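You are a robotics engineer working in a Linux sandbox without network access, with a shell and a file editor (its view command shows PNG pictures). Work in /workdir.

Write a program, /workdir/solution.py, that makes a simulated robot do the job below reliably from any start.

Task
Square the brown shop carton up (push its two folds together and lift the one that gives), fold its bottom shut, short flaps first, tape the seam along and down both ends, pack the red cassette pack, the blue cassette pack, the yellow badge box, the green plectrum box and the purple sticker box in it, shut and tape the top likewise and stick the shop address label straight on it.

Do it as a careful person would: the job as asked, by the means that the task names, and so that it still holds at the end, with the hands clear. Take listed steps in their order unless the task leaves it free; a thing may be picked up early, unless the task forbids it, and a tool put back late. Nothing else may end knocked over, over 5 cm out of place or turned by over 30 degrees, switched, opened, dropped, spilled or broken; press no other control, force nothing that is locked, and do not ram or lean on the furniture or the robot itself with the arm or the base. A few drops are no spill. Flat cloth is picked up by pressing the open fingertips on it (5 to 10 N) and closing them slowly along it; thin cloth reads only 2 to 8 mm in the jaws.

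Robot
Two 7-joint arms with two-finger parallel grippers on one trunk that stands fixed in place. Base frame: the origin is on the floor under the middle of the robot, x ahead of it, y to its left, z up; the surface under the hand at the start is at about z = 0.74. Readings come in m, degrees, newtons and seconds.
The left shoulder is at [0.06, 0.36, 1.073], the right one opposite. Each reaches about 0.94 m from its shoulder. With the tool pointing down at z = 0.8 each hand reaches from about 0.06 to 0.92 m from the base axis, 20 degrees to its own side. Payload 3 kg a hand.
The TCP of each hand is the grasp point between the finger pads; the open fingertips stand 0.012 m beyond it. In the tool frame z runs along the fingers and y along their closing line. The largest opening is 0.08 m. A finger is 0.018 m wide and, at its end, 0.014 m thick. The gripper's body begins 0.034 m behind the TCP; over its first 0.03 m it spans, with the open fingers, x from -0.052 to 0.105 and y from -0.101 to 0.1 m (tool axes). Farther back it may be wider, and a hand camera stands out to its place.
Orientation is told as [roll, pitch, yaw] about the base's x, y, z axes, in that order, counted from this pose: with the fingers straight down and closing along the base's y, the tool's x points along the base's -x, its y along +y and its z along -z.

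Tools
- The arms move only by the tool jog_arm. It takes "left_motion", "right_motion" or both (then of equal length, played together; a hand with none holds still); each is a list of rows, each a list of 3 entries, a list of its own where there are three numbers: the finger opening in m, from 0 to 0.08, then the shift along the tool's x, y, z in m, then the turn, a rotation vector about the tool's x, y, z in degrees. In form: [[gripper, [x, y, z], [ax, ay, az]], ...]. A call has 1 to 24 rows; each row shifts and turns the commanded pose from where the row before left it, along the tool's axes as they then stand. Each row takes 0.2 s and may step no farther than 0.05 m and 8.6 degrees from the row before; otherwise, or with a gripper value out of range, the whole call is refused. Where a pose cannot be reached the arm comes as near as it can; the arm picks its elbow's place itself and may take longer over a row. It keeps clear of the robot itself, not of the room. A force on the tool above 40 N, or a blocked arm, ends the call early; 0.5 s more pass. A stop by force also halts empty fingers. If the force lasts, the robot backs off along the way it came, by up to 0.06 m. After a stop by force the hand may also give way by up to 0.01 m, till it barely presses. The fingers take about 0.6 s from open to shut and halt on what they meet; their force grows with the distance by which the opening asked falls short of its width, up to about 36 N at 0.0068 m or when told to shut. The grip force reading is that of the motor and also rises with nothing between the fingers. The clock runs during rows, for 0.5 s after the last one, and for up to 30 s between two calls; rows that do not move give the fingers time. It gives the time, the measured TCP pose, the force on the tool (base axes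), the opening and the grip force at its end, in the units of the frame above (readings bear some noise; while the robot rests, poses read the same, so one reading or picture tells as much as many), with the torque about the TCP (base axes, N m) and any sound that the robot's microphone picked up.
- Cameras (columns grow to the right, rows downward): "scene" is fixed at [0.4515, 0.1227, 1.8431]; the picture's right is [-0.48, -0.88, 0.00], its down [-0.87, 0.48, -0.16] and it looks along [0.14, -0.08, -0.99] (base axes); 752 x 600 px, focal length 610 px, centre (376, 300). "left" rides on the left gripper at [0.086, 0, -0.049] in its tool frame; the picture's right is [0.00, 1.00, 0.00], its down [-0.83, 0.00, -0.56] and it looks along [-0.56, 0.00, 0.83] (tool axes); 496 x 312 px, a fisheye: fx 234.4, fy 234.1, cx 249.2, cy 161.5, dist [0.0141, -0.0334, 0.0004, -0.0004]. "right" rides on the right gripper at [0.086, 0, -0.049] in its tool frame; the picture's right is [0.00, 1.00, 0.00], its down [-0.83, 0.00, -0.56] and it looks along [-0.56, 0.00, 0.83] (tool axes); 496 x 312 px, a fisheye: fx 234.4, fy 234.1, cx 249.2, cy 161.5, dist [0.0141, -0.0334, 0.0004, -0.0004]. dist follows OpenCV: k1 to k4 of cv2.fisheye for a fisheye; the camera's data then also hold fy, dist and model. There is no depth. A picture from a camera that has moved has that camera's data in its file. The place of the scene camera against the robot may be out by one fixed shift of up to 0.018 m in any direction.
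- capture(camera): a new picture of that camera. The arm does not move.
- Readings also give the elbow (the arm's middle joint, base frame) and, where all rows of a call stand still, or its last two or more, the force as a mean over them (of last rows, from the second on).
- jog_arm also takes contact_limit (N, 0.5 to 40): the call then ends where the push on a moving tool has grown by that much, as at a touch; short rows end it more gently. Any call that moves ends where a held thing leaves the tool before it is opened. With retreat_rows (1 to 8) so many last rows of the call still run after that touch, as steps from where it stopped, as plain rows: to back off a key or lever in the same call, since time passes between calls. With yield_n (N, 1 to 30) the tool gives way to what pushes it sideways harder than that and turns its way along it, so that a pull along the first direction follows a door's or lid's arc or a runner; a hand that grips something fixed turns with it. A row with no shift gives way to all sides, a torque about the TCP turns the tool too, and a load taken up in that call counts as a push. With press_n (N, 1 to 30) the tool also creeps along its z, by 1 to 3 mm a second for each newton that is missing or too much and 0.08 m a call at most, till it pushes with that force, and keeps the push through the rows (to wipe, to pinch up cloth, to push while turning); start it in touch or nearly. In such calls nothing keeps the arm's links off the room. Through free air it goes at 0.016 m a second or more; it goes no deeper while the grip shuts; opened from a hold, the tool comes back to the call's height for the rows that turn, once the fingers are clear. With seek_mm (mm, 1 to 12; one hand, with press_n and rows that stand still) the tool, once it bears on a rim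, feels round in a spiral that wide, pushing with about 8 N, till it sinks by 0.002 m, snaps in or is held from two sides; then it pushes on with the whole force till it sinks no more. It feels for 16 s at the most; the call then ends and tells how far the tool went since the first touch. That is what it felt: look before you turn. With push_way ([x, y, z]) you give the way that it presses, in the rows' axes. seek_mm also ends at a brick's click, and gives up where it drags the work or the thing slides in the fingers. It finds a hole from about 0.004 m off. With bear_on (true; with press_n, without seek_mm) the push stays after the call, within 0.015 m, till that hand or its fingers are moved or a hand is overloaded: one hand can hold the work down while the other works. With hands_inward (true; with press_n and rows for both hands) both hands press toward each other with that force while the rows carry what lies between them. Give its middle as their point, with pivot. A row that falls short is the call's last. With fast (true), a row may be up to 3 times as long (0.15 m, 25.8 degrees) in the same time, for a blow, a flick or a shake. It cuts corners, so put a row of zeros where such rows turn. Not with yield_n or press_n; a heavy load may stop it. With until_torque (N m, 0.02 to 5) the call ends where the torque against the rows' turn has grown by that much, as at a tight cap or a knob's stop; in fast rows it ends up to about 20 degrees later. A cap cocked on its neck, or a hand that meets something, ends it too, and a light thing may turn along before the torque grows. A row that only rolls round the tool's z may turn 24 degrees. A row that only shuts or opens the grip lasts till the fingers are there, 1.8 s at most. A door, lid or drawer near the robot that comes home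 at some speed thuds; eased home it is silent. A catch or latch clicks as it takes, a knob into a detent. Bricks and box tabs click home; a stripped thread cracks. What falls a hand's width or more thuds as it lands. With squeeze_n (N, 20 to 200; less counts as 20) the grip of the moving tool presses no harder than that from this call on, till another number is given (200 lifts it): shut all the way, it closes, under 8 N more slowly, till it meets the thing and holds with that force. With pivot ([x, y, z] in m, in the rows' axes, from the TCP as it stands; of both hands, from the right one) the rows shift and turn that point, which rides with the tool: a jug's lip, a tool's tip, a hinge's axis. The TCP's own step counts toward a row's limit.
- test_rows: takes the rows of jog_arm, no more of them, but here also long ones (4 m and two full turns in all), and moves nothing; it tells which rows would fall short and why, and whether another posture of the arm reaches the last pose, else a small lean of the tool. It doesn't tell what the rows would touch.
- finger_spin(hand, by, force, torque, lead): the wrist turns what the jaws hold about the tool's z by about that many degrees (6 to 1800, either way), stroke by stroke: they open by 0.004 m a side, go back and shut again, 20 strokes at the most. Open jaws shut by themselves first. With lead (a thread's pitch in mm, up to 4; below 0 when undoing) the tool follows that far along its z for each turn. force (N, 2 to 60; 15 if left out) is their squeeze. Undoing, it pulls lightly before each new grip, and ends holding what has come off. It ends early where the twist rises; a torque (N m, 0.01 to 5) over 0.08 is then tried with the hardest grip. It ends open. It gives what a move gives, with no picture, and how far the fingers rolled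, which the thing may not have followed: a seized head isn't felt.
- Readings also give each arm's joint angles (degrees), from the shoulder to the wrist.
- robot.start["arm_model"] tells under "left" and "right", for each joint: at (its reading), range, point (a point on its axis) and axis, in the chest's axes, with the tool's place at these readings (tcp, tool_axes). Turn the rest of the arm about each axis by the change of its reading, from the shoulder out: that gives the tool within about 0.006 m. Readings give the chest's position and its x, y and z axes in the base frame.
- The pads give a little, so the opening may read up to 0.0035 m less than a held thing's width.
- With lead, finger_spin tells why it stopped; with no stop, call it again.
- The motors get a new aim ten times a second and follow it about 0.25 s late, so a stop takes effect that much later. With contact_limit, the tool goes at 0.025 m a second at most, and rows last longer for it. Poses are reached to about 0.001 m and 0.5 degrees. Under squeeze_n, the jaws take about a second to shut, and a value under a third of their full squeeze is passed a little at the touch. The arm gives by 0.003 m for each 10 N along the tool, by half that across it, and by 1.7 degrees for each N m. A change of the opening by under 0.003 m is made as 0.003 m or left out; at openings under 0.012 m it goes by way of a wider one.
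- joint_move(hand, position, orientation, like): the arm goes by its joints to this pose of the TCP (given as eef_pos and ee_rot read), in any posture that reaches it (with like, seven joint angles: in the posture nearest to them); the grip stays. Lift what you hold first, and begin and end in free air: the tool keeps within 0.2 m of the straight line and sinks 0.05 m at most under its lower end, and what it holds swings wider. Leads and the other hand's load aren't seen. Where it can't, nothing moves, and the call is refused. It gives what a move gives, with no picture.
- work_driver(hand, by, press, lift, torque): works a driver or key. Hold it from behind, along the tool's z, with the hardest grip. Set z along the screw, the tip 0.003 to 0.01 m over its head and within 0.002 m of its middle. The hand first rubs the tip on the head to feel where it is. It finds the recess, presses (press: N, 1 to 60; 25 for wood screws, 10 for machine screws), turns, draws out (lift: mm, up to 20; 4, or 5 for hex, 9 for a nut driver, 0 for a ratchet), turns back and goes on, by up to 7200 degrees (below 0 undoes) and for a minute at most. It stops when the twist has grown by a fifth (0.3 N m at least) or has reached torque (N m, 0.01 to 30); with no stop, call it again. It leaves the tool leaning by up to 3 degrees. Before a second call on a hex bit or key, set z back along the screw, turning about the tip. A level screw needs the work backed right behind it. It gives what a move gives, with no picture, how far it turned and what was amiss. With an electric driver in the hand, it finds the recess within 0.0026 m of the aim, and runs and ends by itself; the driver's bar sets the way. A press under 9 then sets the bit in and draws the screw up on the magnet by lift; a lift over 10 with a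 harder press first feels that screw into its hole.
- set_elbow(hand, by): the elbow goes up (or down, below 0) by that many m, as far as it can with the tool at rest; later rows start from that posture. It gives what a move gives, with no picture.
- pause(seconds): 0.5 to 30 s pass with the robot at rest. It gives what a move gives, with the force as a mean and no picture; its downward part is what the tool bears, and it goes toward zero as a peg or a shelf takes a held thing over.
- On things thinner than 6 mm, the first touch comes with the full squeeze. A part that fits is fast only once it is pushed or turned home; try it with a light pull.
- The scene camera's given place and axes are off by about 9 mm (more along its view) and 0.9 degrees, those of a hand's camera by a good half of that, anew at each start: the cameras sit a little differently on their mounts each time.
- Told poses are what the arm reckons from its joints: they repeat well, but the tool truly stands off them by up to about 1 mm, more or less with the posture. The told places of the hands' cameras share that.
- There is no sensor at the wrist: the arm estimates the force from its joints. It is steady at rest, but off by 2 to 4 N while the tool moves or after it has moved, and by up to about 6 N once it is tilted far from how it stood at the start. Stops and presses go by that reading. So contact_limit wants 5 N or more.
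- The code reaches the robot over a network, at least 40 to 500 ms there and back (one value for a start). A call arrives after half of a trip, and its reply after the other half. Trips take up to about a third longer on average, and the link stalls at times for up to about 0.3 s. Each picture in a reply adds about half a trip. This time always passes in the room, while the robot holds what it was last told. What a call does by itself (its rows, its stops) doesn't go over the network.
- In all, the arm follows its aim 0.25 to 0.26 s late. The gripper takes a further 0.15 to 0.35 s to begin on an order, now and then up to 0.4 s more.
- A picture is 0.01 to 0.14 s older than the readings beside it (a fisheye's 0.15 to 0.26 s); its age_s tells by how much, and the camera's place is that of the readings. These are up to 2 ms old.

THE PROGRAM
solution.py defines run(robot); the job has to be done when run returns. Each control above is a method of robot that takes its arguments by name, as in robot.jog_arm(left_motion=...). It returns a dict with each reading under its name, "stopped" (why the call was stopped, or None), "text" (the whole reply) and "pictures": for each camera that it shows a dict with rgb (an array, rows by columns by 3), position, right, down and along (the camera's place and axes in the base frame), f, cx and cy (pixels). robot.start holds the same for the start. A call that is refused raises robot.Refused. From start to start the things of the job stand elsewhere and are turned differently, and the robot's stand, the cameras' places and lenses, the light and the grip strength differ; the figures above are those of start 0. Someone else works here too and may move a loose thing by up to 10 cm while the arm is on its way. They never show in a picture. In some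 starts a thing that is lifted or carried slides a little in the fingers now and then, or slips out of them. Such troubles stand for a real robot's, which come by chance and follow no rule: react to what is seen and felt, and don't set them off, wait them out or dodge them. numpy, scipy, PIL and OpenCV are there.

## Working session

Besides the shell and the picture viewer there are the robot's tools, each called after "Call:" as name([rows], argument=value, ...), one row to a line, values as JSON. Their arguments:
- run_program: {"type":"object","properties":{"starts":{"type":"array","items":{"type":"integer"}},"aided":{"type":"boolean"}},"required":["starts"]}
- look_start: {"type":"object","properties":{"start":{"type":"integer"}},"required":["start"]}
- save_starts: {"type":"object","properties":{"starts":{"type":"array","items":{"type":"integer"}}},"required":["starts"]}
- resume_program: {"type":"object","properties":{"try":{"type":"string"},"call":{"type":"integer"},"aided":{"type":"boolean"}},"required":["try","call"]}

Start 0 reads:
time: 0.0
left_eef_pos: [0.5193, 0.3304, 1.0017]
left_ee_rot: [0.0, 0.0, 0.0]
left_force: [0.0, 0.0, 0.0]
left_wrist_torque: [0.0, 0.0, 0.0]
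left_width: 0.0801
left_grip_force: 0.0
left_joint angles: [-1.1, -9.7, 4.8, 140.7, 1.1, 49.0, 2.9]
left_elbow: [0.088, 0.354, 1.3979]
right_eef_pos: [0.5854, -0.1281, 1.0213]
right_ee_rot: [0.0, 0.0, 0.0]
right_force: [0.0, 0.0, 0.0]
right_wrist_torque: [0.0, 0.0, 0.0]
right_width: 0.0801
right_grip_force: 0.1
right_joint angles: [18.5, 7.4, 5.5, 116.8, -0.9, 55.9, 24.4]
right_elbow: [0.1729, -0.314, 1.3759]
chest position: [-0.0002, -0.0001, 1.0728]
chest axes: [[1.0, 0.0004, 0.0], [-0.0004, 1.0, 0.0], [0.0, 0.0, 1.0]]
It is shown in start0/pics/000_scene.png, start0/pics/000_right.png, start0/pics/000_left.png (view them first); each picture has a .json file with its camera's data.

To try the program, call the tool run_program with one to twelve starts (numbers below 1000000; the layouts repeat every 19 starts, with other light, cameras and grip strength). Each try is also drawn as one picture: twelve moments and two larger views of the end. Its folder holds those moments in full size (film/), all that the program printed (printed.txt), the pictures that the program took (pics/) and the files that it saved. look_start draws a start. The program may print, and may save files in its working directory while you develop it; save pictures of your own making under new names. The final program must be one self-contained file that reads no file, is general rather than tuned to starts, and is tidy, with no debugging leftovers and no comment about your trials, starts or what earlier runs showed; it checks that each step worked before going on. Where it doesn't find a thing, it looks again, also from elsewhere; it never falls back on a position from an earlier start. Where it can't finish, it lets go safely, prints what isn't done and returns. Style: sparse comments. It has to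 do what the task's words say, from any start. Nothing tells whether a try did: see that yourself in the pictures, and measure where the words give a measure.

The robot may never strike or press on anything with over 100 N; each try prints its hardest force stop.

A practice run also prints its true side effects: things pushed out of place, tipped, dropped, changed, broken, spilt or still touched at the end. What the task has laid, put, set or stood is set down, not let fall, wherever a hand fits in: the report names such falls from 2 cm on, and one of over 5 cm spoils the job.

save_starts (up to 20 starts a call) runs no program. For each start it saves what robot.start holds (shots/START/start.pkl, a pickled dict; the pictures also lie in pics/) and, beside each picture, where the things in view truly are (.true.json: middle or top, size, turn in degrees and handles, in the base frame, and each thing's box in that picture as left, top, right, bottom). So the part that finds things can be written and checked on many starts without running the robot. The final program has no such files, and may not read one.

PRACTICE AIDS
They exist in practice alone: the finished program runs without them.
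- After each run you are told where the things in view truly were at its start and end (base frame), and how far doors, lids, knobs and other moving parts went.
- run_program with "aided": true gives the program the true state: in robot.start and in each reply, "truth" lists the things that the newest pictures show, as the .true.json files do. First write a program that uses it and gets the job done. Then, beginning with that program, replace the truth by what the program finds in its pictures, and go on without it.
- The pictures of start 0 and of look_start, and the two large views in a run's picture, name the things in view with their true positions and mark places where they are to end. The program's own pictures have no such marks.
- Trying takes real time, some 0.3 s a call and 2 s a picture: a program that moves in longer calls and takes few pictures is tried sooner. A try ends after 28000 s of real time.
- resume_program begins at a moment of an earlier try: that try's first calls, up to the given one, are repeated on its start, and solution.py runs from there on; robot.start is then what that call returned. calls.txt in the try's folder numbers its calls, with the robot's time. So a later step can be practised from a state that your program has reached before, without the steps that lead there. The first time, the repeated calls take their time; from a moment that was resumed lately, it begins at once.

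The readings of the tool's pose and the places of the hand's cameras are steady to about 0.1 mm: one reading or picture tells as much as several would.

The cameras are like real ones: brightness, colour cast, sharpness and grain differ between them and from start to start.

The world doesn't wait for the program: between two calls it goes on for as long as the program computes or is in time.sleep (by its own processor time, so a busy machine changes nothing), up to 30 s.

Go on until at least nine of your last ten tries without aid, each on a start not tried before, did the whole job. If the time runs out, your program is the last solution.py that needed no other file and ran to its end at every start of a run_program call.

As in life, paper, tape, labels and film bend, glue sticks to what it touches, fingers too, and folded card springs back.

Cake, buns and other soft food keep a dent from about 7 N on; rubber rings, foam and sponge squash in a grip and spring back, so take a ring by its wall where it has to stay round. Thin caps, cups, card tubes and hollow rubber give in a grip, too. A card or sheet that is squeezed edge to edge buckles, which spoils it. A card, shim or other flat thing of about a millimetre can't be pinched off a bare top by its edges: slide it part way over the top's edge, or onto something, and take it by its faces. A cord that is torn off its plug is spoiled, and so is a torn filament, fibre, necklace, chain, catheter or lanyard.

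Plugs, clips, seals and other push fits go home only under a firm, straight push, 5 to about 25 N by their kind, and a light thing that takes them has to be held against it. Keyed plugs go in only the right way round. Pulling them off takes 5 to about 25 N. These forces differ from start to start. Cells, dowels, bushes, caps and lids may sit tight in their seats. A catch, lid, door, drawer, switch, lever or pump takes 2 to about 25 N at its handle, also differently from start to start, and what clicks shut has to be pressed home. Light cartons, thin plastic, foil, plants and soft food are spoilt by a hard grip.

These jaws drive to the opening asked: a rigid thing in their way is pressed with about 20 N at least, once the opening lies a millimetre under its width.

```bash
cd /workdir; ls -laR . | head -50; cat start0/pics/*.json; nproc; free -g; python3 -c "import cv2, scipy, numpy; print(cv2.__version__, scipy.__version__, numpy.__version__)"
```

```text
.:
total 16
drwxr-xr-x  4 agent agent 4096 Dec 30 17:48 .
drwxr-xr-x 22 root  root  4096 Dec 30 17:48 ..
drwxr-xr-x  2 agent agent 4096 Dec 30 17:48 pics
drwxr-xr-x  3 agent agent 4096 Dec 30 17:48 start0

./pics:
total 8
drwxr-xr-x 2 agent agent 4096 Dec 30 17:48 .
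drwxr-xr-x 4 agent agent 4096 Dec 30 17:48 ..

./start0:
total 12
drwxr-xr-x 3 agent agent 4096 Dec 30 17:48 .
drwxr-xr-x 4 agent agent 4096 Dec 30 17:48 ..
drwxr-xr-x 2 agent agent 4096 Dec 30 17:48 pics

./start0/pics:
total 1124
drwxr-xr-x 2 agent agent   4096 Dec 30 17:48 .
drwxr-xr-x 3 agent agent   4096 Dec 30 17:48 ..
-rw-r--r-- 1 agent agent    269 Jan  1  1970 000_left.json
-rw-r--r-- 1 agent agent 230806 Jan  1  1970 000_left.png
-rw-r--r-- 1 agent agent    274 Jan  1  1970 000_right.json
-rw-r--r-- 1 agent agent 245022 Jan  1  1970 000_right.png
-rw-r--r-- 1 agent agent    198 Jan  1  1970 000_scene.json
-rw-r--r-- 1 agent agent 649972 Jan  1  1970 000_scene.png
{"position": [0.4325, 0.3311, 1.0505], "right": [-0.0005, 1.0, 0.0001], "down": [0.827, 0.0003, 0.5622], "along": [0.5622, 0.0004, -0.827], "f": 234.4, "cx": 249.2, "cy": 161.5, "fy": 234.1, "dist": [0.0141, -0.0334, 0.0004, -0.0004], "model": "fisheye", "age_s": 0.25}{"position": [0.4993, -0.1276, 1.0705], "right": [-0.0006, 1.0, -0.0003], "down": [0.8272, 0.0006, 0.5619], "along": [0.5619, 0.0001, -0.8272], "f": 234.4, "cx": 249.2, "cy": 161.5, "fy": 234.1, "dist": [0.0141, -0.0334, 0.0004, -0.0004], "model": "fisheye", "age_s": 0.188}{"position": [0.4515, 0.1227, 1.8431], "right": [-0.4812, -0.8766, 0.0], "down": [-0.8658, 0.4753, -0.1563], "along": [0.137, -0.0752, -0.9877], "f": 609.8, "cx": 376.0, "cy": 300.0, "age_s": 0.114}2
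               total        used        free      shared  buff/cache   available
Mem:               3           0           3           0           0           3
Swap:              0           0           0
4.12.0 1.16.1 2.3.5
```

View /workdir/start0/pics/000_scene.png

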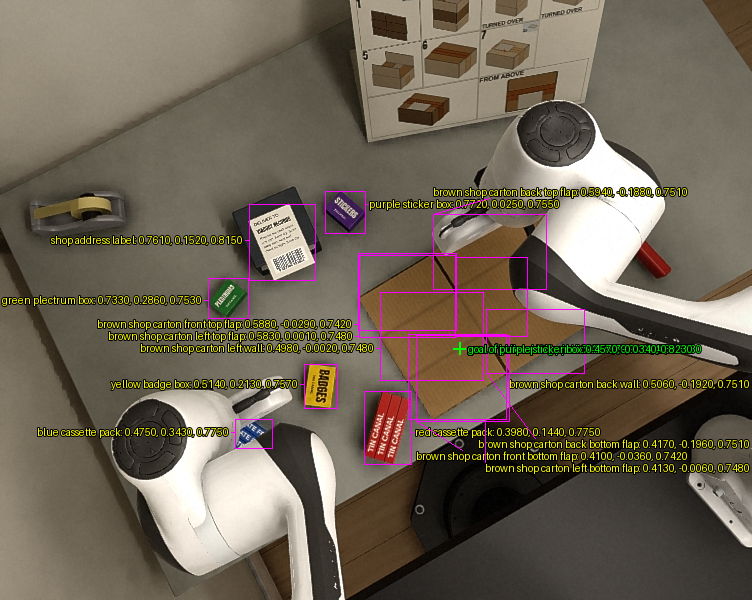

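View /workdir/start0/pics/000_left.png

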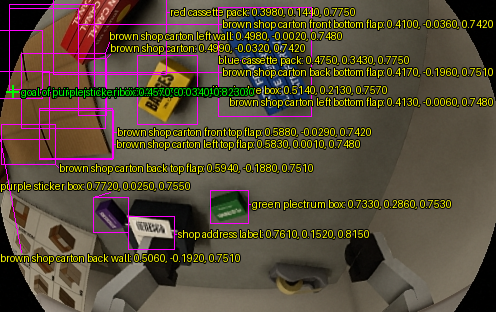

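View /workdir/start0/pics/000_right.png

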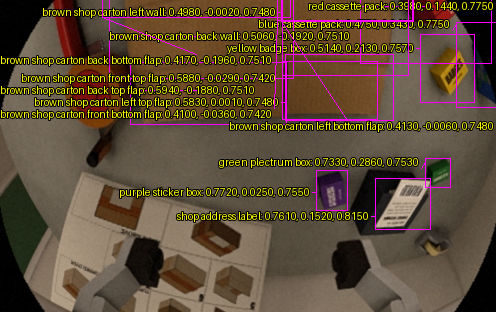

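Call:
save_starts(starts=[0,1,2,3,4,5,6,7,8,9,10,11,12,13,14,15,16,17,18])

```text
shots/0: start.pkl, pics/000_scene.true.json, pics/000_right.true.json, pics/000_left.true.json
shots/1: start.pkl, pics/000_scene.true.json, pics/000_right.true.json, pics/000_left.true.json
shots/2: start.pkl, pics/000_scene.true.json, pics/000_right.true.json, pics/000_left.true.json
shots/3: start.pkl, pics/000_scene.true.json, pics/000_right.true.json, pics/000_left.true.json
shots/4: start.pkl, pics/000_scene.true.json, pics/000_right.true.json, pics/000_left.true.json
shots/5: start.pkl, pics/000_scene.true.json, pics/000_right.true.json, pics/000_left.true.json
shots/6: start.pkl, pics/000_scene.true.json, pics/000_right.true.json, pics/000_left.true.json
shots/7: start.pkl, pics/000_scene.true.json, pics/000_right.true.json, pics/000_left.true.json
shots/8: start.pkl, pics/000_scene.true.json, pics/000_right.true.json, pics/000_left.true.json
shots/9: start.pkl, pics/000_scene.true.json, pics/000_right.true.json, pics/000_left.true.json
shots/10: start.pkl, pics/000_scene.true.json, pics/000_right.true.json, pics/000_left.true.json
shots/11: start.pkl, pics/000_scene.true.json, pics/000_right.true.json, pics/000_left.true.json
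shots/12: start.pkl, pics/000_scene.true.json, pics/000_right.true.json, pics/000_left.true.json
shots/13: start.pkl, pics/000_scene.true.json, pics/000_right.true.json, pics/000_left.true.json
shots/14: start.pkl, pics/000_scene.true.json, pics/000_right.true.json, pics/000_left.true.json
shots/15: start.pkl, pics/000_scene.true.json, pics/000_right.true.json, pics/000_left.true.json
shots/16: start.pkl, pics/000_scene.true.json, pics/000_right.true.json, pics/000_left.true.json
shots/17: start.pkl, pics/000_scene.true.json, pics/000_right.true.json, pics/000_left.true.json
shots/18: start.pkl, pics/000_scene.true.json, pics/000_right.true.json, pics/000_left.true.json
```

```bash
cd /workdir; ls -R shots/0; cat shots/0/pics/000_scene.true.json; echo; python3 -c "
import pickle
s=pickle.load(open('shots/0/start.pkl','rb'))
for k,v in s.items():
    if k=='pictures':
        for c,p in v.items(): print(c,{a:(b if a!='rgb' else b.shape) for a,b in p.items()})
    else: print(k,repr(v))
"
```

```text
shots/0:
pics
start.pkl

shots/0/pics:
000_left.json
000_left.png
000_left.true.json
000_right.json
000_right.png
000_right.true.json
000_scene.json
000_scene.png
000_scene.true.json
{"time_s": 0.0, "things": [{"name": "brown shop carton", "centre": [0.499, -0.032, 0.742], "size": [0.22, 0.096, 0.004], "yaw": -88.0, "tilt": 0, "foot_top_z": [0.74, 0.743]}, {"name": "red cassette pack", "centre": [0.398, 0.144, 0.775], "size": [0.109, 0.051, 0.07], "yaw": -45.0, "tilt": 0, "foot_top_z": [0.74, 0.81], "box": [364, 391, 411, 464]}, {"name": "brown shop carton inside", "top": [0.457, -0.034, 0.823], "size": [0.208, 0.148], "yaw": -88.0}, {"name": "blue cassette pack", "centre": [0.475, 0.343, 0.775], "size": [0.109, 0.051, 0.07], "yaw": -153.0, "tilt": 0, "foot_top_z": [0.74, 0.81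], "box": [235, 419, 272, 448]}, {"name": "yellow badge box", "centre": [0.514, 0.213, 0.757], "size": [0.07, 0.046, 0.034], "yaw": 144.0, "tilt": 0, "foot_top_z": [0.74, 0.774], "box": [304, 364, 337, 408]}, {"name": "green plectrum box", "centre": [0.733, 0.286, 0.753], "size": [0.056, 0.04, 0.026], "yaw": -67.0, "tilt": 0, "foot_top_z": [0.74, 0.766], "box": [208, 278, 248, 318]}, {"name": "purple sticker box", "centre": [0.772, 0.025, 0.755], "size": [0.06, 0.044, 0.03], "yaw": -160.0, "tilt": 0, "foot_top_z": [0.74, 0.77], "box": [325, 191, 365, 233]}, {"name": "shop address label", "centre": [0.761, 0.152, 0.815], "size": [0.076, 0.114, 0.0], "yaw": -95.0, "tilt": 0, "foot_top_z": [0.814, 0.816], "box": [249, 204, 315, 280]}, {"name": "brown shop carton back top flap", "centre": [0.594, -0.188, 0.751], "handles": [[0.627, -0.187, 0.751]], "moves": "turns", "axis": [-0.04, 1.0, 0.0], "pivot": [0.554, -0.19, 0.751], "now": 0.0, "shut_open": [90.0, 0.0], "box": [433, 214, 546, 289]}, {"name": "brown shop carton back wall", "centre": [0.506, -0.192, 0.751], "moves": "turns", "axis": [-1.0, -0.04, 0.0], "pivot": [0.51, -0.302, 0.749], "now": 178.0, "shut_open": [90.0, 0.0], "box": [455, 257, 527, 336]}, {"name": "brown shop carton front top flap", "centre": [0.588, -0.029, 0.742], "handles": [[0.62, -0.027, 0.742]], "moves": "turns", "axis": [0.04, -1.0, 0.0], "pivot": [0.547, -0.03, 0.742], "now": 0.0, "shut_open": [90.0, 0.0], "box": [358, 253, 456, 330]}, {"name": "brown shop carton left top flap", "centre": [0.583, 0.001, 0.748], "handles": [[0.615, 0.003, 0.748]], "moves": "turns", "axis": [-0.04, 1.0, -0.03], "pivot": [0.542, 0.0, 0.748], "now": 0.0, "shut_open": [90.0, 0.0], "box": [359, 255, 455, 337]}, {"name": "brown shop carton left wall", "centre": [0.498, -0.002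, 0.748], "moves": "turns", "axis": [-1.0, -0.04, 0.0], "pivot": [0.501, -0.082, 0.749], "now": 2.0, "shut_open": [90.0, 0.0], "box": [380, 292, 483, 380]}, {"name": "brown shop carton back bottom flap", "centre": [0.417, -0.196, 0.751], "handles": [[0.386, -0.233, 0.751]], "moves": "turns", "axis": [0.04, -1.0, 0.0], "pivot": [0.457, -0.194, 0.751], "now": 0.0, "shut_open": [90.0, 0.0], "box": [486, 309, 584, 373]}, {"name": "brown shop carton front bottom flap", "centre": [0.41, -0.036, 0.742], "handles": [[0.377, -0.001, 0.742]], "moves": "turns", "axis": [-0.04, 1.0, 0.0], "pivot": [0.451, -0.034, 0.742], "now": 0.0, "shut_open": [90.0, 0.0], "box": [416, 335, 509, 421]}, {"name": "brown shop carton left bottom flap", "centre": [0.413, -0.006, 0.748], "handles": [[0.382, -0.033, 0.749]], "moves": "turns", "axis": [0.04, -1.0, 0.03], "pivot": [0.454, -0.004, 0.748], "now": 0.0, "shut_open": [90.0, 0.0], "box": [408, 334, 506, 419]}]}
stopped None
text 'time: 0.0\nleft_eef_pos: [0.5193, 0.3304, 1.0017]\nleft_ee_rot: [0.0, 0.0, 0.0]\nleft_force: [0.0, 0.0, 0.0]\nleft_wrist_torque: [0.0, 0.0, 0.0]\nleft_width: 0.0801\nleft_grip_force: 0.0\nleft_joint angles: [-1.1, -9.7, 4.8, 140.7, 1.1, 49.0, 2.9]\nleft_elbow: [0.088, 0.354, 1.3979]\nright_eef_pos: [0.5854, -0.1281, 1.0213]\nright_ee_rot: [0.0, 0.0, 0.0]\nright_force: [0.0, 0.0, 0.0]\nright_wrist_torque: [0.0, 0.0, 0.0]\nright_width: 0.0801\nright_grip_force: 0.1\nright_joint angles: [18.5, 7.4, 5.5, 116.8, -0.9, 55.9, 24.4]\nright_elbow: [0.1729, -0.314, 1.3759]\nchest position: [-0.0002, -0.0001, 1.0728]\nchest axes: [[1.0, 0.0004, 0.0], [-0.0004, 1.0, 0.0], [0.0, 0.0, 1.0]]'
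time 0.0
left_eef_pos [0.5193, 0.3304, 1.0017]
left_ee_rot [0.0, 0.0, 0.0]
left_force [0.0, 0.0, 0.0]
left_wrist_torque [0.0, 0.0, 0.0]
left_width 0.0801
left_grip_force 0.0
left_joint angles [-1.1, -9.7, 4.8, 140.7, 1.1, 49.0, 2.9]
left_elbow [0.088, 0.354, 1.3979]
right_eef_pos [0.5854, -0.1281, 1.0213]
right_ee_rot [0.0, 0.0, 0.0]
right_force [0.0, 0.0, 0.0]
right_wrist_torque [0.0, 0.0, 0.0]
right_width 0.0801
right_grip_force 0.1
right_joint angles [18.5, 7.4, 5.5, 116.8, -0.9, 55.9, 24.4]
right_elbow [0.1729, -0.314, 1.3759]
chest position [-0.0002, -0.0001, 1.0728]
chest axes [[1.0, 0.0004, 0.0], [-0.0004, 1.0, 0.0], [0.0, 0.0, 1.0]]
scene {'position': array([0.4515, 0.1227, 1.8431]), 'right': array([-0.4812, -0.8766,  0.    ]), 'down': array([-0.8658,  0.4753, -0.1563]), 'along': array([ 0.137 , -0.0752, -0.9877]), 'f': 609.8, 'cx': 376.0, 'cy': 300.0, 'age_s': 0.114, 'rgb': (600, 752, 3)}
right {'position': array([ 0.4993, -0.1276,  1.0705]), 'right': array([-6.e-04,  1.e+00, -3.e-04]), 'down': array([8.272e-01, 6.000e-04, 5.619e-01]), 'along': array([ 5.619e-01,  1.000e-04, -8.272e-01]), 'f': 234.4, 'cx': 249.2, 'cy': 161.5, 'fy': 234.1, 'dist': array([ 0.0141, -0.0334,  0.0004, -0.0004]), 'model': 'fisheye', 'age_s': 0.188, 'rgb': (312, 496, 3)}
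left {'position': array([0.4325, 0.3311, 1.0505]), 'right': array([-5.e-04,  1.e+00,  1.e-04]), 'down': array([8.270e-01, 3.000e-04, 5.622e-01]), 'along': array([ 5.622e-01,  4.000e-04, -8.270e-01]), 'f': 234.4, 'cx': 249.2, 'cy': 161.5, 'fy': 234.1, 'dist': array([ 0.0141, -0.0334,  0.0004, -0.0004]), 'model': 'fisheye', 'age_s': 0.25, 'rgb': (312, 496, 3)}
arm_model {'left': {'at': [-1.14, -9.71, 4.77, 140.67, 1.07, 48.99, 2.89], 'range': [[-164.0, 164.0], [-99.0, 99.0], [-164.0, 164.0], [6.0, 174.0], [-164.0, 164.0], [-33.0, 179.0], [-209.0, 119.0]], 'point': [[0.06, 0.36, 0.0], [0.06, 0.36, 0.0], [0.0067, 0.3589, 0.3115], [0.0879, 0.3537, 0.3253], [0.4313, 0.335, 0.1357], [0.4313, 0.335, 0.1357], [0.5192, 0.3305, 0.0287]], 'axis': [[0.0, 0.0, -1.0], [-0.0198, 0.9998, 0.0], [0.1686, 0.0033, -0.9857], [0.0622, 0.998, 0.014], [-0.7538, 0.0378, 0.656], [0.05, 0.9988, -0.0001], [-0.0003, 0.0001, 1.0]], 'slides': [False, False, False, False, False, False, False], 'tcp': [0.5193, 0.3305, -0.0713], 'tool_axes': [[-1.0, -0.0004, -0.0003], [-0.0004, 1.0, -0.0001], [0.0003, -0.0001, -1.0]]}, 'right': {'at': [18.48, 7.36, 5.48, 116.83, -0.86, 55.86, 24.38], 'range': [[-164.0, 164.0], [-99.0, 99.0], [-164.0, 164.0], [6.0, 174.0], [-164.0, 164.0], [-33.0, 179.0], [-209.0, 119.0]], 'point': [[0.06, -0.36, 0.0], [0.06, -0.36, 0.0], [0.0984, -0.3472, 0.3134], [0.1732, -0.3139, 0.3029], [0.5052, -0.1646, 0.1556], [0.5052, -0.1646, 0.1556], [0.5854, -0.1283, 0.0485]], 'axis': [[0.0, 0.0, 1.0], [-0.317, 0.9484, 0.0], [0.1215, 0.0406, 0.9918], [-0.4054, 0.9141, 0.0122], [0.7537, 0.3418, -0.5614], [-0.4131, 0.9107, -0.0002], [-0.0002, -0.0003, -1.0]], 'slides': [False, False, False, False, False, False, False], 'tcp': [0.5853, -0.1283, -0.0515], 'tool_axes': [[-1.0, -0.0004, 0.0002], [-0.0004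, 1.0, -0.0003], [-0.0002, -0.0003, -1.0]]}}
```

View /workdir/shots/0/pics/000_scene.png

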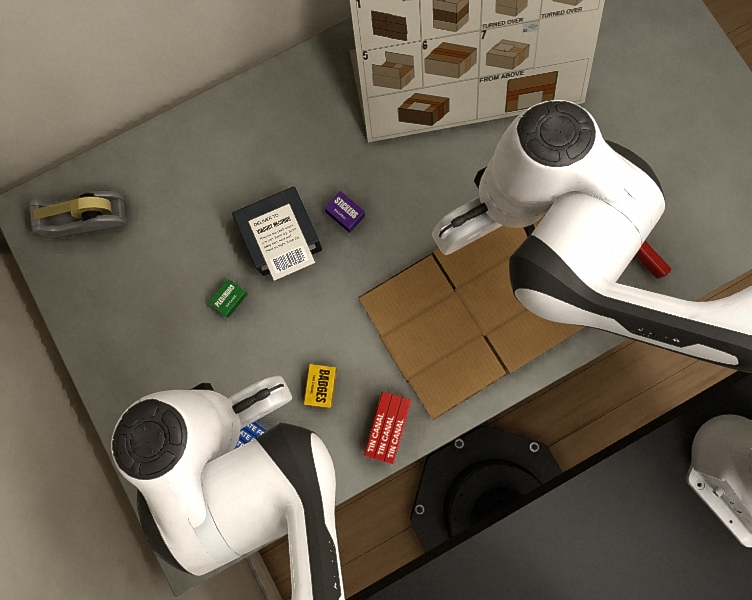

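```bash
cd /workdir; mkdir -p v; python3 -c "
from PIL import Image
for k in range(0,19,4):
    im=Image.new('RGB',(1504,1200))
    for j in range(4):
        if k+j<19: im.paste(Image.open(f'shots/{k+j}/pics/000_scene.png'),((j%2)*752,(j//2)*600))
    im.save(f'v/m{k}.png')
"
python3 -c "
import json,pickle
for i in range(19):
    t=json.load(open(f'/workdir/shots/{i}/pics/000_scene.true.json'))['things']
    s=pickle.load(open(f'/workdir/shots/{i}/start.pkl','rb'))
    print(i,s['chest position'],s['left_eef_pos'],s['right_eef_pos'],s['pictures']['scene']['position'])
    for x in t:
        if 'size' in x: print('   ',x['name'],x.get('centre',x.get('top')),x['size'],x['yaw'])
" | head -120
```

```text
0 [-0.0002, -0.0001, 1.0728] [0.5193, 0.3304, 1.0017] [0.5854, -0.1281, 1.0213] [0.4515 0.1227 1.8431]
    brown shop carton [0.499, -0.032, 0.742] [0.22, 0.096, 0.004] -88.0
    red cassette pack [0.398, 0.144, 0.775] [0.109, 0.051, 0.07] -45.0
    brown shop carton inside [0.457, -0.034, 0.823] [0.208, 0.148] -88.0
    blue cassette pack [0.475, 0.343, 0.775] [0.109, 0.051, 0.07] -153.0
    yellow badge box [0.514, 0.213, 0.757] [0.07, 0.046, 0.034] 144.0
    green plectrum box [0.733, 0.286, 0.753] [0.056, 0.04, 0.026] -67.0
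    purple sticker box [0.772, 0.025, 0.755] [0.06, 0.044, 0.03] -160.0
    shop address label [0.761, 0.152, 0.815] [0.076, 0.114, 0.0] -95.0
1 [0.0001, 0.0, 1.0729] [0.5257, 0.3481, 1.1051] [0.5842, -0.2328, 1.0388] [ 0.2836 -0.7071  1.4904]
    brown shop carton [0.45, -0.009, 0.742] [0.22, 0.096, 0.004] -59.0
    red cassette pack [0.579, 0.213, 0.775] [0.109, 0.051, 0.07] -7.0
    brown shop carton inside [0.414, -0.031, 0.823] [0.208, 0.148] -59.0
    blue cassette pack [0.419, 0.218, 0.775] [0.109, 0.051, 0.07] 87.0
    yellow badge box [0.735, -0.008, 0.757] [0.07, 0.046, 0.034] -152.0
    green plectrum box [0.434, 0.377, 0.753] [0.056, 0.04, 0.026] 168.0
    purple sticker box [0.787, -0.199, 0.755] [0.06, 0.044, 0.03] -92.0
    shop address label [0.738, 0.177, 0.815] [0.076, 0.114, 0.0] -106.0
    red tape gun [0.641, -0.46, 0.769] [0.307, 0.125, 0.058] 3.0
2 [0.0001, -0.0002, 1.073] [0.5152, 0.3445, 1.0275] [0.6681, -0.1381, 1.0708] [ 0.5443 -0.5762  1.5718]
    red cassette pack [0.571, 0.247, 0.775] [0.109, 0.051, 0.07] 91.0
    brown shop carton inside [0.581, 0.037, 0.823] [0.208, 0.148] -115.0
    blue cassette pack [0.515, 0.424, 0.775] [0.109, 0.051, 0.07] 138.0
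    yellow badge box [0.667, 0.305, 0.757] [0.07, 0.046, 0.034] -167.0
    green plectrum box [0.711, 0.411, 0.753] [0.056, 0.04, 0.026] -137.0
    purple sticker box [0.816, -0.082, 0.755] [0.06, 0.044, 0.03] -161.0
    shop address label [0.798, 0.208, 0.815] [0.076, 0.114, 0.0] -127.0
3 [-0.0, -0.0002, 1.0729] [0.5976, 0.2402, 1.0591] [0.4988, -0.2271, 1.0651] [ 0.2464 -0.5913  1.4963]
    brown shop carton [0.506, -0.06, 0.742] [0.22, 0.096, 0.004] -70.0
    red cassette pack [0.429, 0.153, 0.775] [0.109, 0.051, 0.07] 2.0
    brown shop carton inside [0.466, -0.075, 0.823] [0.208, 0.148] -70.0
    blue cassette pack [0.472, 0.356, 0.775] [0.109, 0.051, 0.07] 29.0
    yellow badge box [0.666, 0.009, 0.757] [0.07, 0.046, 0.034] -42.0
    green plectrum box [0.659, 0.325, 0.753] [0.056, 0.04, 0.026] -68.0
    purple sticker box [0.756, -0.229, 0.755] [0.06, 0.044, 0.03] -75.0
    shop address label [0.615, 0.201, 0.815] [0.076, 0.114, 0.0] -120.0
    label feeder [0.638, 0.188, 0.777] [0.12, 0.118, 0.075] -120.0
4 [-0.0002, -0.0002, 1.0731] [0.6039, 0.2411, 1.0294] [0.6026, -0.2289, 1.0019] [ 0.3757 -0.6958  1.5228]
    brown shop carton [0.47, -0.081, 0.742] [0.22, 0.096, 0.004] -88.0
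    red cassette pack [0.516, 0.155, 0.775] [0.109, 0.051, 0.07] -113.0
    brown shop carton inside [0.428, -0.083, 0.823] [0.208, 0.148] -88.0
    blue cassette pack [0.498, 0.314, 0.775] [0.109, 0.051, 0.07] 127.0
    yellow badge box [0.755, -0.036, 0.757] [0.07, 0.046, 0.034] -106.0
    green plectrum box [0.762, 0.224, 0.753] [0.056, 0.04, 0.026] 164.0
    purple sticker box [0.728, -0.178, 0.755] [0.06, 0.044, 0.03] -155.0
    shop address label [0.645, 0.118, 0.815] [0.076, 0.114, 0.0] -90.0
    label feeder [0.671, 0.118, 0.777] [0.12, 0.118, 0.075] -90.0
    red tape gun [0.636, -0.452, 0.769] [0.307, 0.125, 0.058] 12.0
5 [0.0001, 0.0, 1.073] [0.4981, 0.2377, 1.0052] [0.5778, -0.3467, 1.0326] [-0.1421 -1.2018  1.9416]
    brown shop carton [0.481, -0.12, 0.742] [0.22, 0.096, 0.004] -101.0
    red cassette pack [0.44, 0.095, 0.775] [0.109, 0.051, 0.07] 75.0
    brown shop carton inside [0.44, -0.112, 0.823] [0.208, 0.148] -101.0
    blue cassette pack [0.574, 0.16, 0.775] [0.109, 0.051, 0.07] 84.0
    yellow badge box [0.71, 0.223, 0.757] [0.07, 0.046, 0.034] -173.0
    green plectrum box [0.684, -0.098, 0.753] [0.056, 0.04, 0.026] 129.0
    purple sticker box [0.776, -0.09, 0.755] [0.06, 0.044, 0.03] -23.0
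    shop address label [0.718, 0.058, 0.815] [0.076, 0.114, 0.0] -103.0
    red tape gun [0.526, -0.597, 0.769] [0.307, 0.125, 0.058] 21.0
6 [0.0002, -0.0001, 1.073] [0.5649, 0.2848, 1.0976] [0.6226, -0.1232, 1.0915] [ 0.1392 -0.7737  1.4309]
    brown shop carton [0.43, -0.03, 0.742] [0.22, 0.096, 0.004] -53.0
    red cassette pack [0.451, 0.204, 0.775] [0.109, 0.051, 0.07] 84.0
    brown shop carton inside [0.396, -0.055, 0.823] [0.208, 0.148] -53.0
    blue cassette pack [0.338, 0.172, 0.775] [0.109, 0.051, 0.07] -72.0
    yellow badge box [0.576, 0.309, 0.757] [0.07, 0.046, 0.034] -78.0
    green plectrum box [0.692, 0.275, 0.753] [0.056, 0.04, 0.026] 5.0
    purple sticker box [0.649, 0.011, 0.755] [0.06, 0.044, 0.03] 157.0
    shop address label [0.639, 0.125, 0.815] [0.076, 0.114, 0.0] -77.0
    label feeder [0.664, 0.131, 0.777] [0.12, 0.118, 0.075] -77.0
    carton leaflet [0.905, -0.236, 0.873] [0.42, 0.193, 0.265] -81.0
7 [0.0001, -0.0003, 1.0731] [0.5227, 0.1732, 1.0523] [0.4978, -0.2447, 1.028] [-0.0349 -1.107   1.5551]
    brown shop carton [0.41, -0.12, 0.742] [0.22, 0.096, 0.004] -90.0
    red cassette pack [0.383, 0.249, 0.775] [0.109, 0.051, 0.07] -92.0
    brown shop carton inside [0.368, -0.12, 0.823] [0.208, 0.148] -90.0
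    blue cassette pack [0.287, 0.222, 0.775] [0.109, 0.051, 0.07] -2.0
    yellow badge box [0.627, -0.069, 0.757] [0.07, 0.046, 0.034] 113.0
    green plectrum box [0.493, 0.085, 0.753] [0.056, 0.04, 0.026] -88.0
    purple sticker box [0.594, -0.16, 0.755] [0.06, 0.044, 0.03] 114.0
    shop address label [0.605, 0.07, 0.815] [0.076, 0.114, 0.0] -90.0
    label feeder [0.631, 0.07, 0.777] [0.12, 0.118, 0.075] -90.0
8 [-0.0001, -0.0001, 1.0729] [0.5264, 0.1855, 1.0065] [0.5798, -0.191, 1.0077] [ 0.6313 -0.6563  1.6229]
    red cassette pack [0.537, 0.163, 0.775] [0.109, 0.051, 0.07] 116.0
    brown shop carton inside [0.639, -0.079, 0.823] [0.208, 0.148] -115.0
    blue cassette pack [0.815, 0.206, 0.775] [0.109, 0.051, 0.07] 82.0
    yellow badge box [0.622, 0.318, 0.757] [0.07, 0.046, 0.034] 122.0
    green plectrum box [0.636, 0.094, 0.753] [0.056, 0.04, 0.026] 37.0
    purple sticker box [0.751, -0.381, 0.755] [0.06, 0.044, 0.03] 89.0
    shop address label [0.842, 0.069, 0.815] [0.076, 0.114, 0.0] -99.0
9 [0.0, -0.0002, 1.0731] [0.5468, 0.1202, 1.0693] [0.5762, -0.2869, 1.0892] [ 0.1466 -0.9466  1.7649]
    brown shop carton [0.607, -0.193, 0.742] [0.22, 0.096, 0.004] -71.0
    red cassette pack [0.485, 0.038, 0.775] [0.109, 0.051, 0.07] 177.0
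    brown shop carton inside [0.567, -0.207, 0.823] [0.208, 0.148] -71.0
    blue cassette pack [0.508, 0.239, 0.775] [0.109, 0.051, 0.07] 126.0
    yellow badge box [0.617, 0.172, 0.757] [0.07, 0.046, 0.034] 170.0
    green plectrum box [0.37, -0.002, 0.753] [0.056, 0.04, 0.026] 73.0
    purple sticker box [0.769, -0.086, 0.755] [0.06, 0.044, 0.03] 1.0
    shop address label [0.72, 0.03, 0.815] [0.076, 0.114, 0.0] -91.0
    label feeder [0.746, 0.03, 0.777] [0.12, 0.118, 0.075] -91.0
10 [0.0001, -0.0003, 1.0731] [0.5486, 0.1805, 1.033] [0.4793, -0.2651, 1.0233] [ 0.232  -0.837   1.8676]
    red cassette pack [0.441, 0.107, 0.775] [0.109, 0.051, 0.07] 178.0
    brown shop carton inside [0.379, -0.05, 0.823] [0.208, 0.148] -89.0
    blue cassette pack [0.452, 0.195, 0.775] [0.109, 0.051, 0.07] 171.0
    yellow badge box [0.68, -0.119, 0.757] [0.07, 0.046, 0.034] 119.0
    green plectrum box [0.67, 0.158, 0.753] [0.056, 0.04, 0.026] 60.0
    purple sticker box [0.663, -0.307, 0.755] [0.06, 0.044, 0.03] -150.0
    shop address label [0.691, 0.005, 0.815] [0.076, 0.114, 0.0] -92.0
    label feeder [0.717, 0.004, 0.777] [0.12, 0.118, 0.075] -92.0
11 [-0.0001, -0.0001, 1.0731] [0.5888, 0.219, 1.0361] [0.5676, -0.2812, 1.0726] [ 0.2847 -0.6402  1.594 ]
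    brown shop carton [0.612, -0.144, 0.742] [0.22, 0.096, 0.004] -109.0
    red cassette pack [0.506, 0.281, 0.775] [0.109, 0.051, 0.07] -19.0
    brown shop carton inside [0.572, -0.131, 0.823] [0.208, 0.148] -109.0
    blue cassette pack [0.507, 0.161, 0.775] [0.109, 0.051, 0.07] -96.0
    yellow badge box [0.623, 0.077, 0.757] [0.07, 0.046, 0.034] 86.0
    green plectrum box [0.818, 0.186, 0.753] [0.056, 0.04, 0.026] -168.0
    purple sticker box [0.795, -0.344, 0.755] [0.06, 0.044, 0.03] 75.0
    shop address label [0.846, 0.026, 0.815] [0.076, 0.114, 0.0] -61.0
12 [-0.0, -0.0001, 1.0733] [0.5211, 0.1569, 1.0076] [0.5913, -0.2437, 1.0879] [ 0.2207 -0.7195  1.45  ]
    brown shop carton [0.467, -0.097, 0.742] [0.22, 0.096, 0.004] -110.0
    red cassette pack [0.435, 0.169, 0.775] [0.109, 0.051, 0.07] 85.0
    brown shop carton inside [0.427, -0.083, 0.823] [0.208, 0.148] -110.0
    blue cassette pack [0.336, 0.189, 0.775] [0.109, 0.051, 0.07] -67.0
```

View /workdir/v/m0.png

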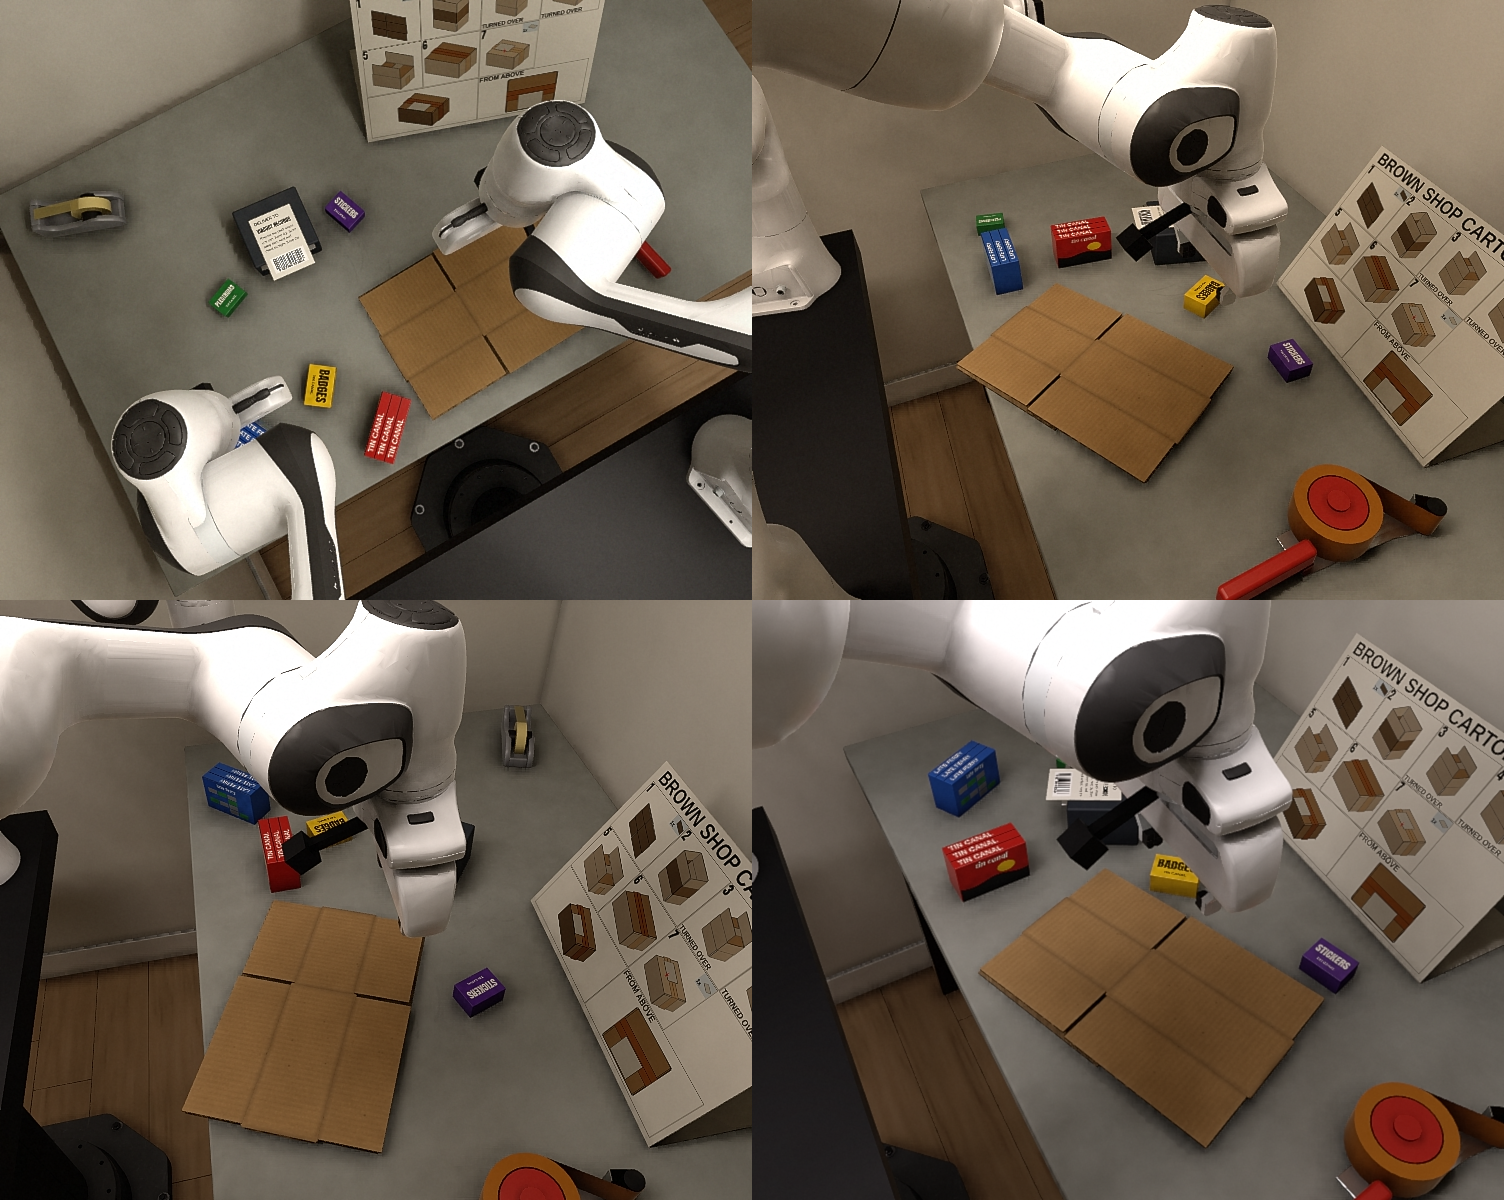

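View /workdir/v/m4.png

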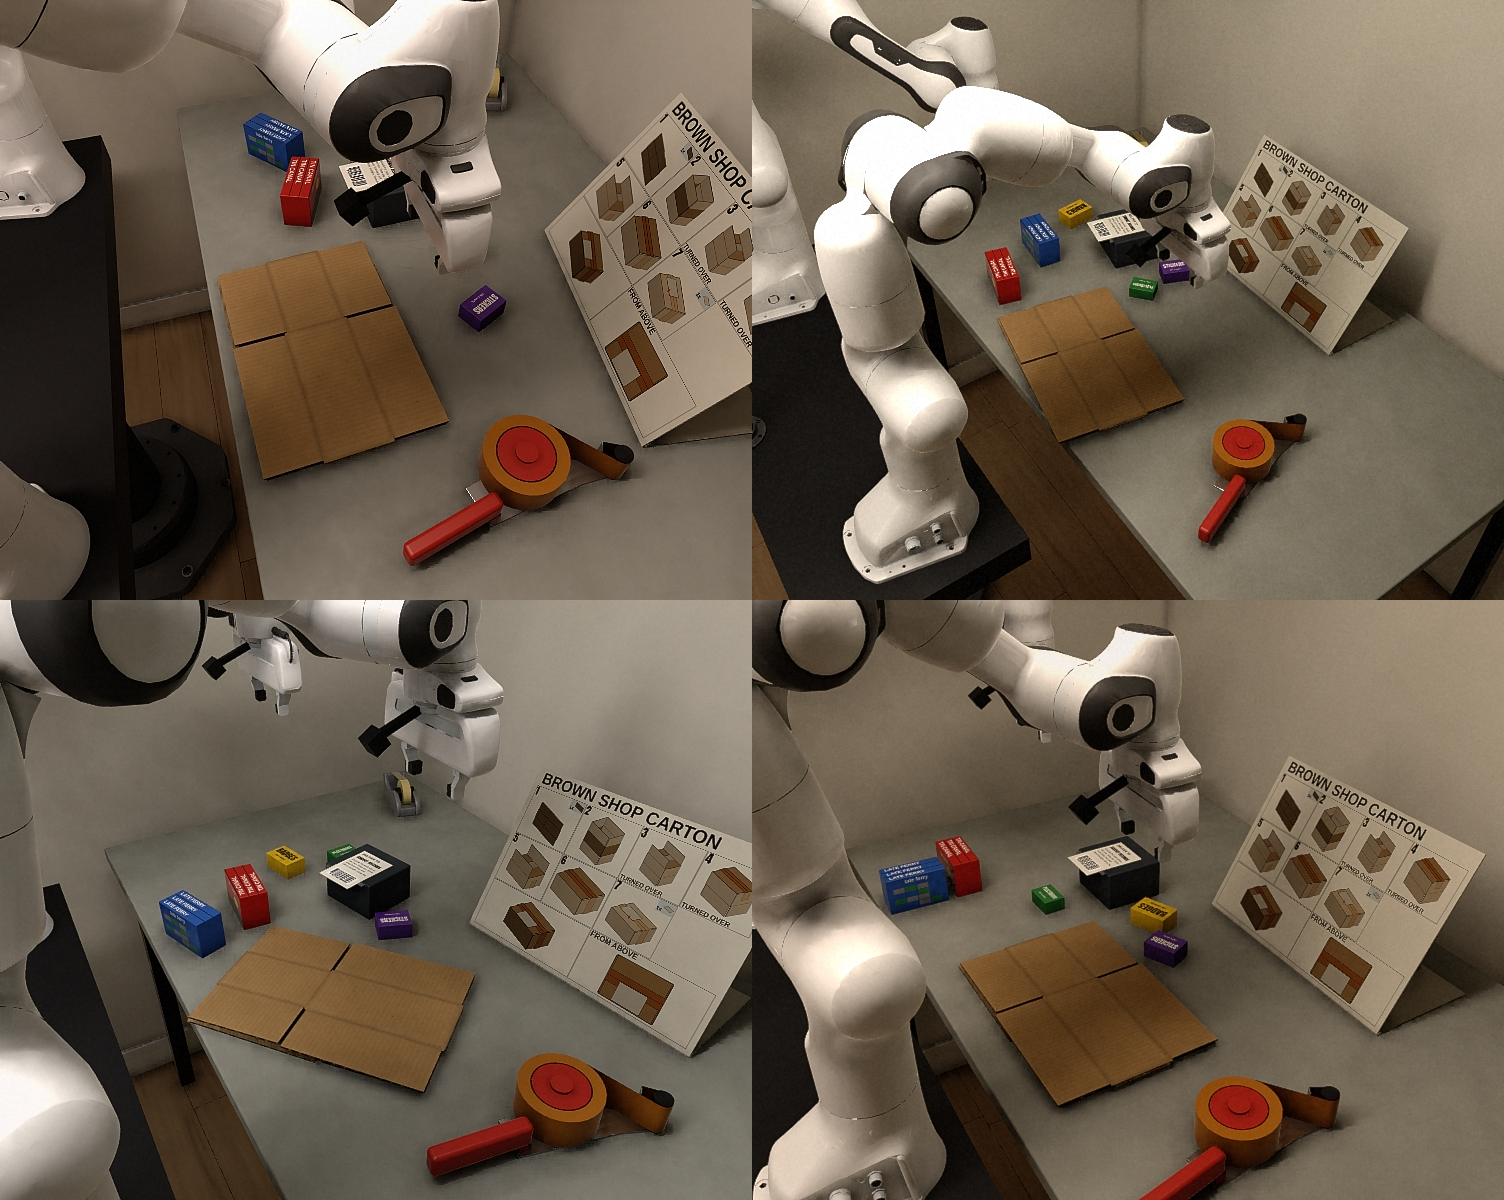

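```bash
cd /workdir; python3 -c "
from PIL import Image
im=Image.open('shots/7/pics/000_scene.png').crop((450,140,750,450)).resize((1200,1240),Image.LANCZOS); im.save('v/a.png')
"
python3 -c "
import json,pickle,collections
seen={}
for i in range(19):
    d={}
    for c in ['scene','left','right']:
        for x in json.load(open(f'/workdir/shots/{i}/pics/000_{c}.true.json'))['things']:
            d[x['name']]=x; seen.setdefault(x['name'],x)
    s=pickle.load(open(f'/workdir/shots/{i}/start.pkl','rb'))
    def f(n):
        x=d.get(n)
        return '-' if x is None else '%s %s'%(x.get('centre',x.get('top'))[:2],x.get('yaw'))
    print(i,'in',f('brown shop carton inside'),'gun',f('red tape gun'),'leaf',f('carton leaflet'),'lab',f('shop address label'),[round(float(v),2) for v in s['pictures']['scene']['position']])
for n,x in seen.items():
    if 'carton' not in n or 'right' in n: print(x)
print(list(seen))
"
```

```text
0 in [0.457, -0.034] -88.0 gun - leaf - lab [0.761, 0.152] -95.0 [0.45, 0.12, 1.84]
1 in [0.414, -0.031] -59.0 gun [0.641, -0.46] 3.0 leaf - lab [0.738, 0.177] -106.0 [0.28, -0.71, 1.49]
2 in [0.581, 0.037] -115.0 gun - leaf - lab [0.798, 0.208] -127.0 [0.54, -0.58, 1.57]
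3 in [0.466, -0.075] -70.0 gun - leaf - lab [0.615, 0.201] -120.0 [0.25, -0.59, 1.5]
4 in [0.428, -0.083] -88.0 gun [0.636, -0.452] 12.0 leaf - lab [0.645, 0.118] -90.0 [0.38, -0.7, 1.52]
5 in [0.44, -0.112] -101.0 gun [0.526, -0.597] 21.0 leaf - lab [0.718, 0.058] -103.0 [-0.14, -1.2, 1.94]
6 in [0.396, -0.055] -53.0 gun - leaf [0.905, -0.236] -81.0 lab [0.639, 0.125] -77.0 [0.14, -0.77, 1.43]
7 in [0.368, -0.12] -90.0 gun - leaf - lab [0.605, 0.07] -90.0 [-0.03, -1.11, 1.56]
8 in [0.639, -0.079] -115.0 gun - leaf - lab [0.842, 0.069] -99.0 [0.63, -0.66, 1.62]
9 in [0.567, -0.207] -71.0 gun - leaf - lab [0.72, 0.03] -91.0 [0.15, -0.95, 1.76]
10 in [0.379, -0.05] -89.0 gun - leaf - lab [0.691, 0.005] -92.0 [0.23, -0.84, 1.87]
11 in [0.572, -0.131] -109.0 gun - leaf - lab [0.846, 0.026] -61.0 [0.28, -0.64, 1.59]
12 in [0.427, -0.083] -110.0 gun - leaf - lab [0.711, 0.085] -91.0 [0.22, -0.72, 1.45]
13 in [0.556, -0.057] -81.0 gun - leaf - lab [0.838, 0.134] -91.0 [0.37, -0.82, 1.91]
14 in [0.359, 0.041] -88.0 gun [0.485, -0.316] 8.0 leaf [0.897, -0.104] -94.0 lab [0.675, 0.131] -85.0 [0.13, -0.87, 1.66]
15 in [0.368, -0.12] -90.0 gun - leaf [0.849, -0.28] -90.0 lab [0.605, 0.07] -90.0 [0.21, -0.82, 1.46]
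16 in [0.468, -0.02] -90.0 gun - leaf - lab [0.705, 0.17] -90.0 [0.19, -0.98, 1.66]
17 in [0.43, 0.068] -92.0 gun - leaf - lab [0.677, 0.302] -74.0 [0.25, -0.93, 1.65]
18 in [0.539, -0.15] -86.0 gun - leaf - lab [0.724, 0.118] -98.0 [-0.2, -1.17, 1.82]
{'name': 'red cassette pack', 'centre': [0.398, 0.144, 0.775], 'size': [0.109, 0.051, 0.07], 'yaw': -45.0, 'tilt': 0, 'foot_top_z': [0.74, 0.81], 'box': [364, 391, 411, 464]}
{'name': 'blue cassette pack', 'centre': [0.475, 0.343, 0.775], 'size': [0.109, 0.051, 0.07], 'yaw': -153.0, 'tilt': 0, 'foot_top_z': [0.74, 0.81], 'box': [235, 419, 272, 448]}
{'name': 'yellow badge box', 'centre': [0.514, 0.213, 0.757], 'size': [0.07, 0.046, 0.034], 'yaw': 144.0, 'tilt': 0, 'foot_top_z': [0.74, 0.774], 'box': [304, 364, 337, 408]}
{'name': 'green plectrum box', 'centre': [0.733, 0.286, 0.753], 'size': [0.056, 0.04, 0.026], 'yaw': -67.0, 'tilt': 0, 'foot_top_z': [0.74, 0.766], 'box': [208, 278, 248, 318]}
{'name': 'purple sticker box', 'centre': [0.772, 0.025, 0.755], 'size': [0.06, 0.044, 0.03], 'yaw': -160.0, 'tilt': 0, 'foot_top_z': [0.74, 0.77], 'box': [325, 191, 365, 233]}
{'name': 'shop address label', 'centre': [0.761, 0.152, 0.815], 'size': [0.076, 0.114, 0.0], 'yaw': -95.0, 'tilt': 0, 'foot_top_z': [0.814, 0.816], 'box': [249, 204, 315, 280]}
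{'name': 'brown shop carton right wall', 'centre': [0.548, -0.172, 0.745], 'moves': 'turns', 'axis': [-0.86, -0.51, 0.0], 'pivot': [0.507, -0.103, 0.743], 'now': 2.0, 'shut_open': [90.0, 0.0], 'box': [426, 403, 458, 444]}
{'name': 'brown shop carton right bottom flap', 'centre': [0.475, -0.216, 0.745], 'handles': [[0.434, -0.21, 0.744]], 'moves': 'turns', 'axis': [-0.51, 0.86, -0.03], 'pivot': [0.51, -0.195, 0.745], 'now': -0.0, 'shut_open': [90.0, 0.0], 'box': [308, 431, 424, 483]}
{'name': 'brown shop carton right top flap', 'centre': [0.621, -0.128, 0.745], 'handles': [[0.649, -0.112, 0.745]], 'moves': 'turns', 'axis': [0.51, -0.86, 0.03], 'pivot': [0.586, -0.149, 0.745], 'now': -0.0, 'shut_open': [90.0, 0.0], 'box': [458, 370, 480, 399]}
{'name': 'red tape gun', 'centre': [0.641, -0.46, 0.769], 'size': [0.307, 0.125, 0.058], 'yaw': 3.0, 'tilt': 0, 'foot_top_z': [0.74, 0.798], 'handles': [[0.549, -0.482, 0.769]], 'box': [464, 464, 695, 600]}
{'name': 'label feeder', 'centre': [0.638, 0.188, 0.777], 'size': [0.12, 0.118, 0.075], 'yaw': -120.0, 'tilt': 0, 'foot_top_z': [0.74, 0.815], 'box': [309, 165, 387, 245]}
['brown shop carton', 'red cassette pack', 'brown shop carton inside', 'blue cassette pack', 'yellow badge box', 'green plectrum box', 'purple sticker box', 'shop address label', 'brown shop carton back top flap', 'brown shop carton back wall', 'brown shop carton front top flap', 'brown shop carton left top flap', 'brown shop carton left wall', 'brown shop carton back bottom flap', 'brown shop carton front bottom flap', 'brown shop carton left bottom flap', 'brown shop carton right wall', 'brown shop carton right bottom flap', 'brown shop carton right top flap', 'red tape gun', 'label feeder', 'carton leaflet']
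```

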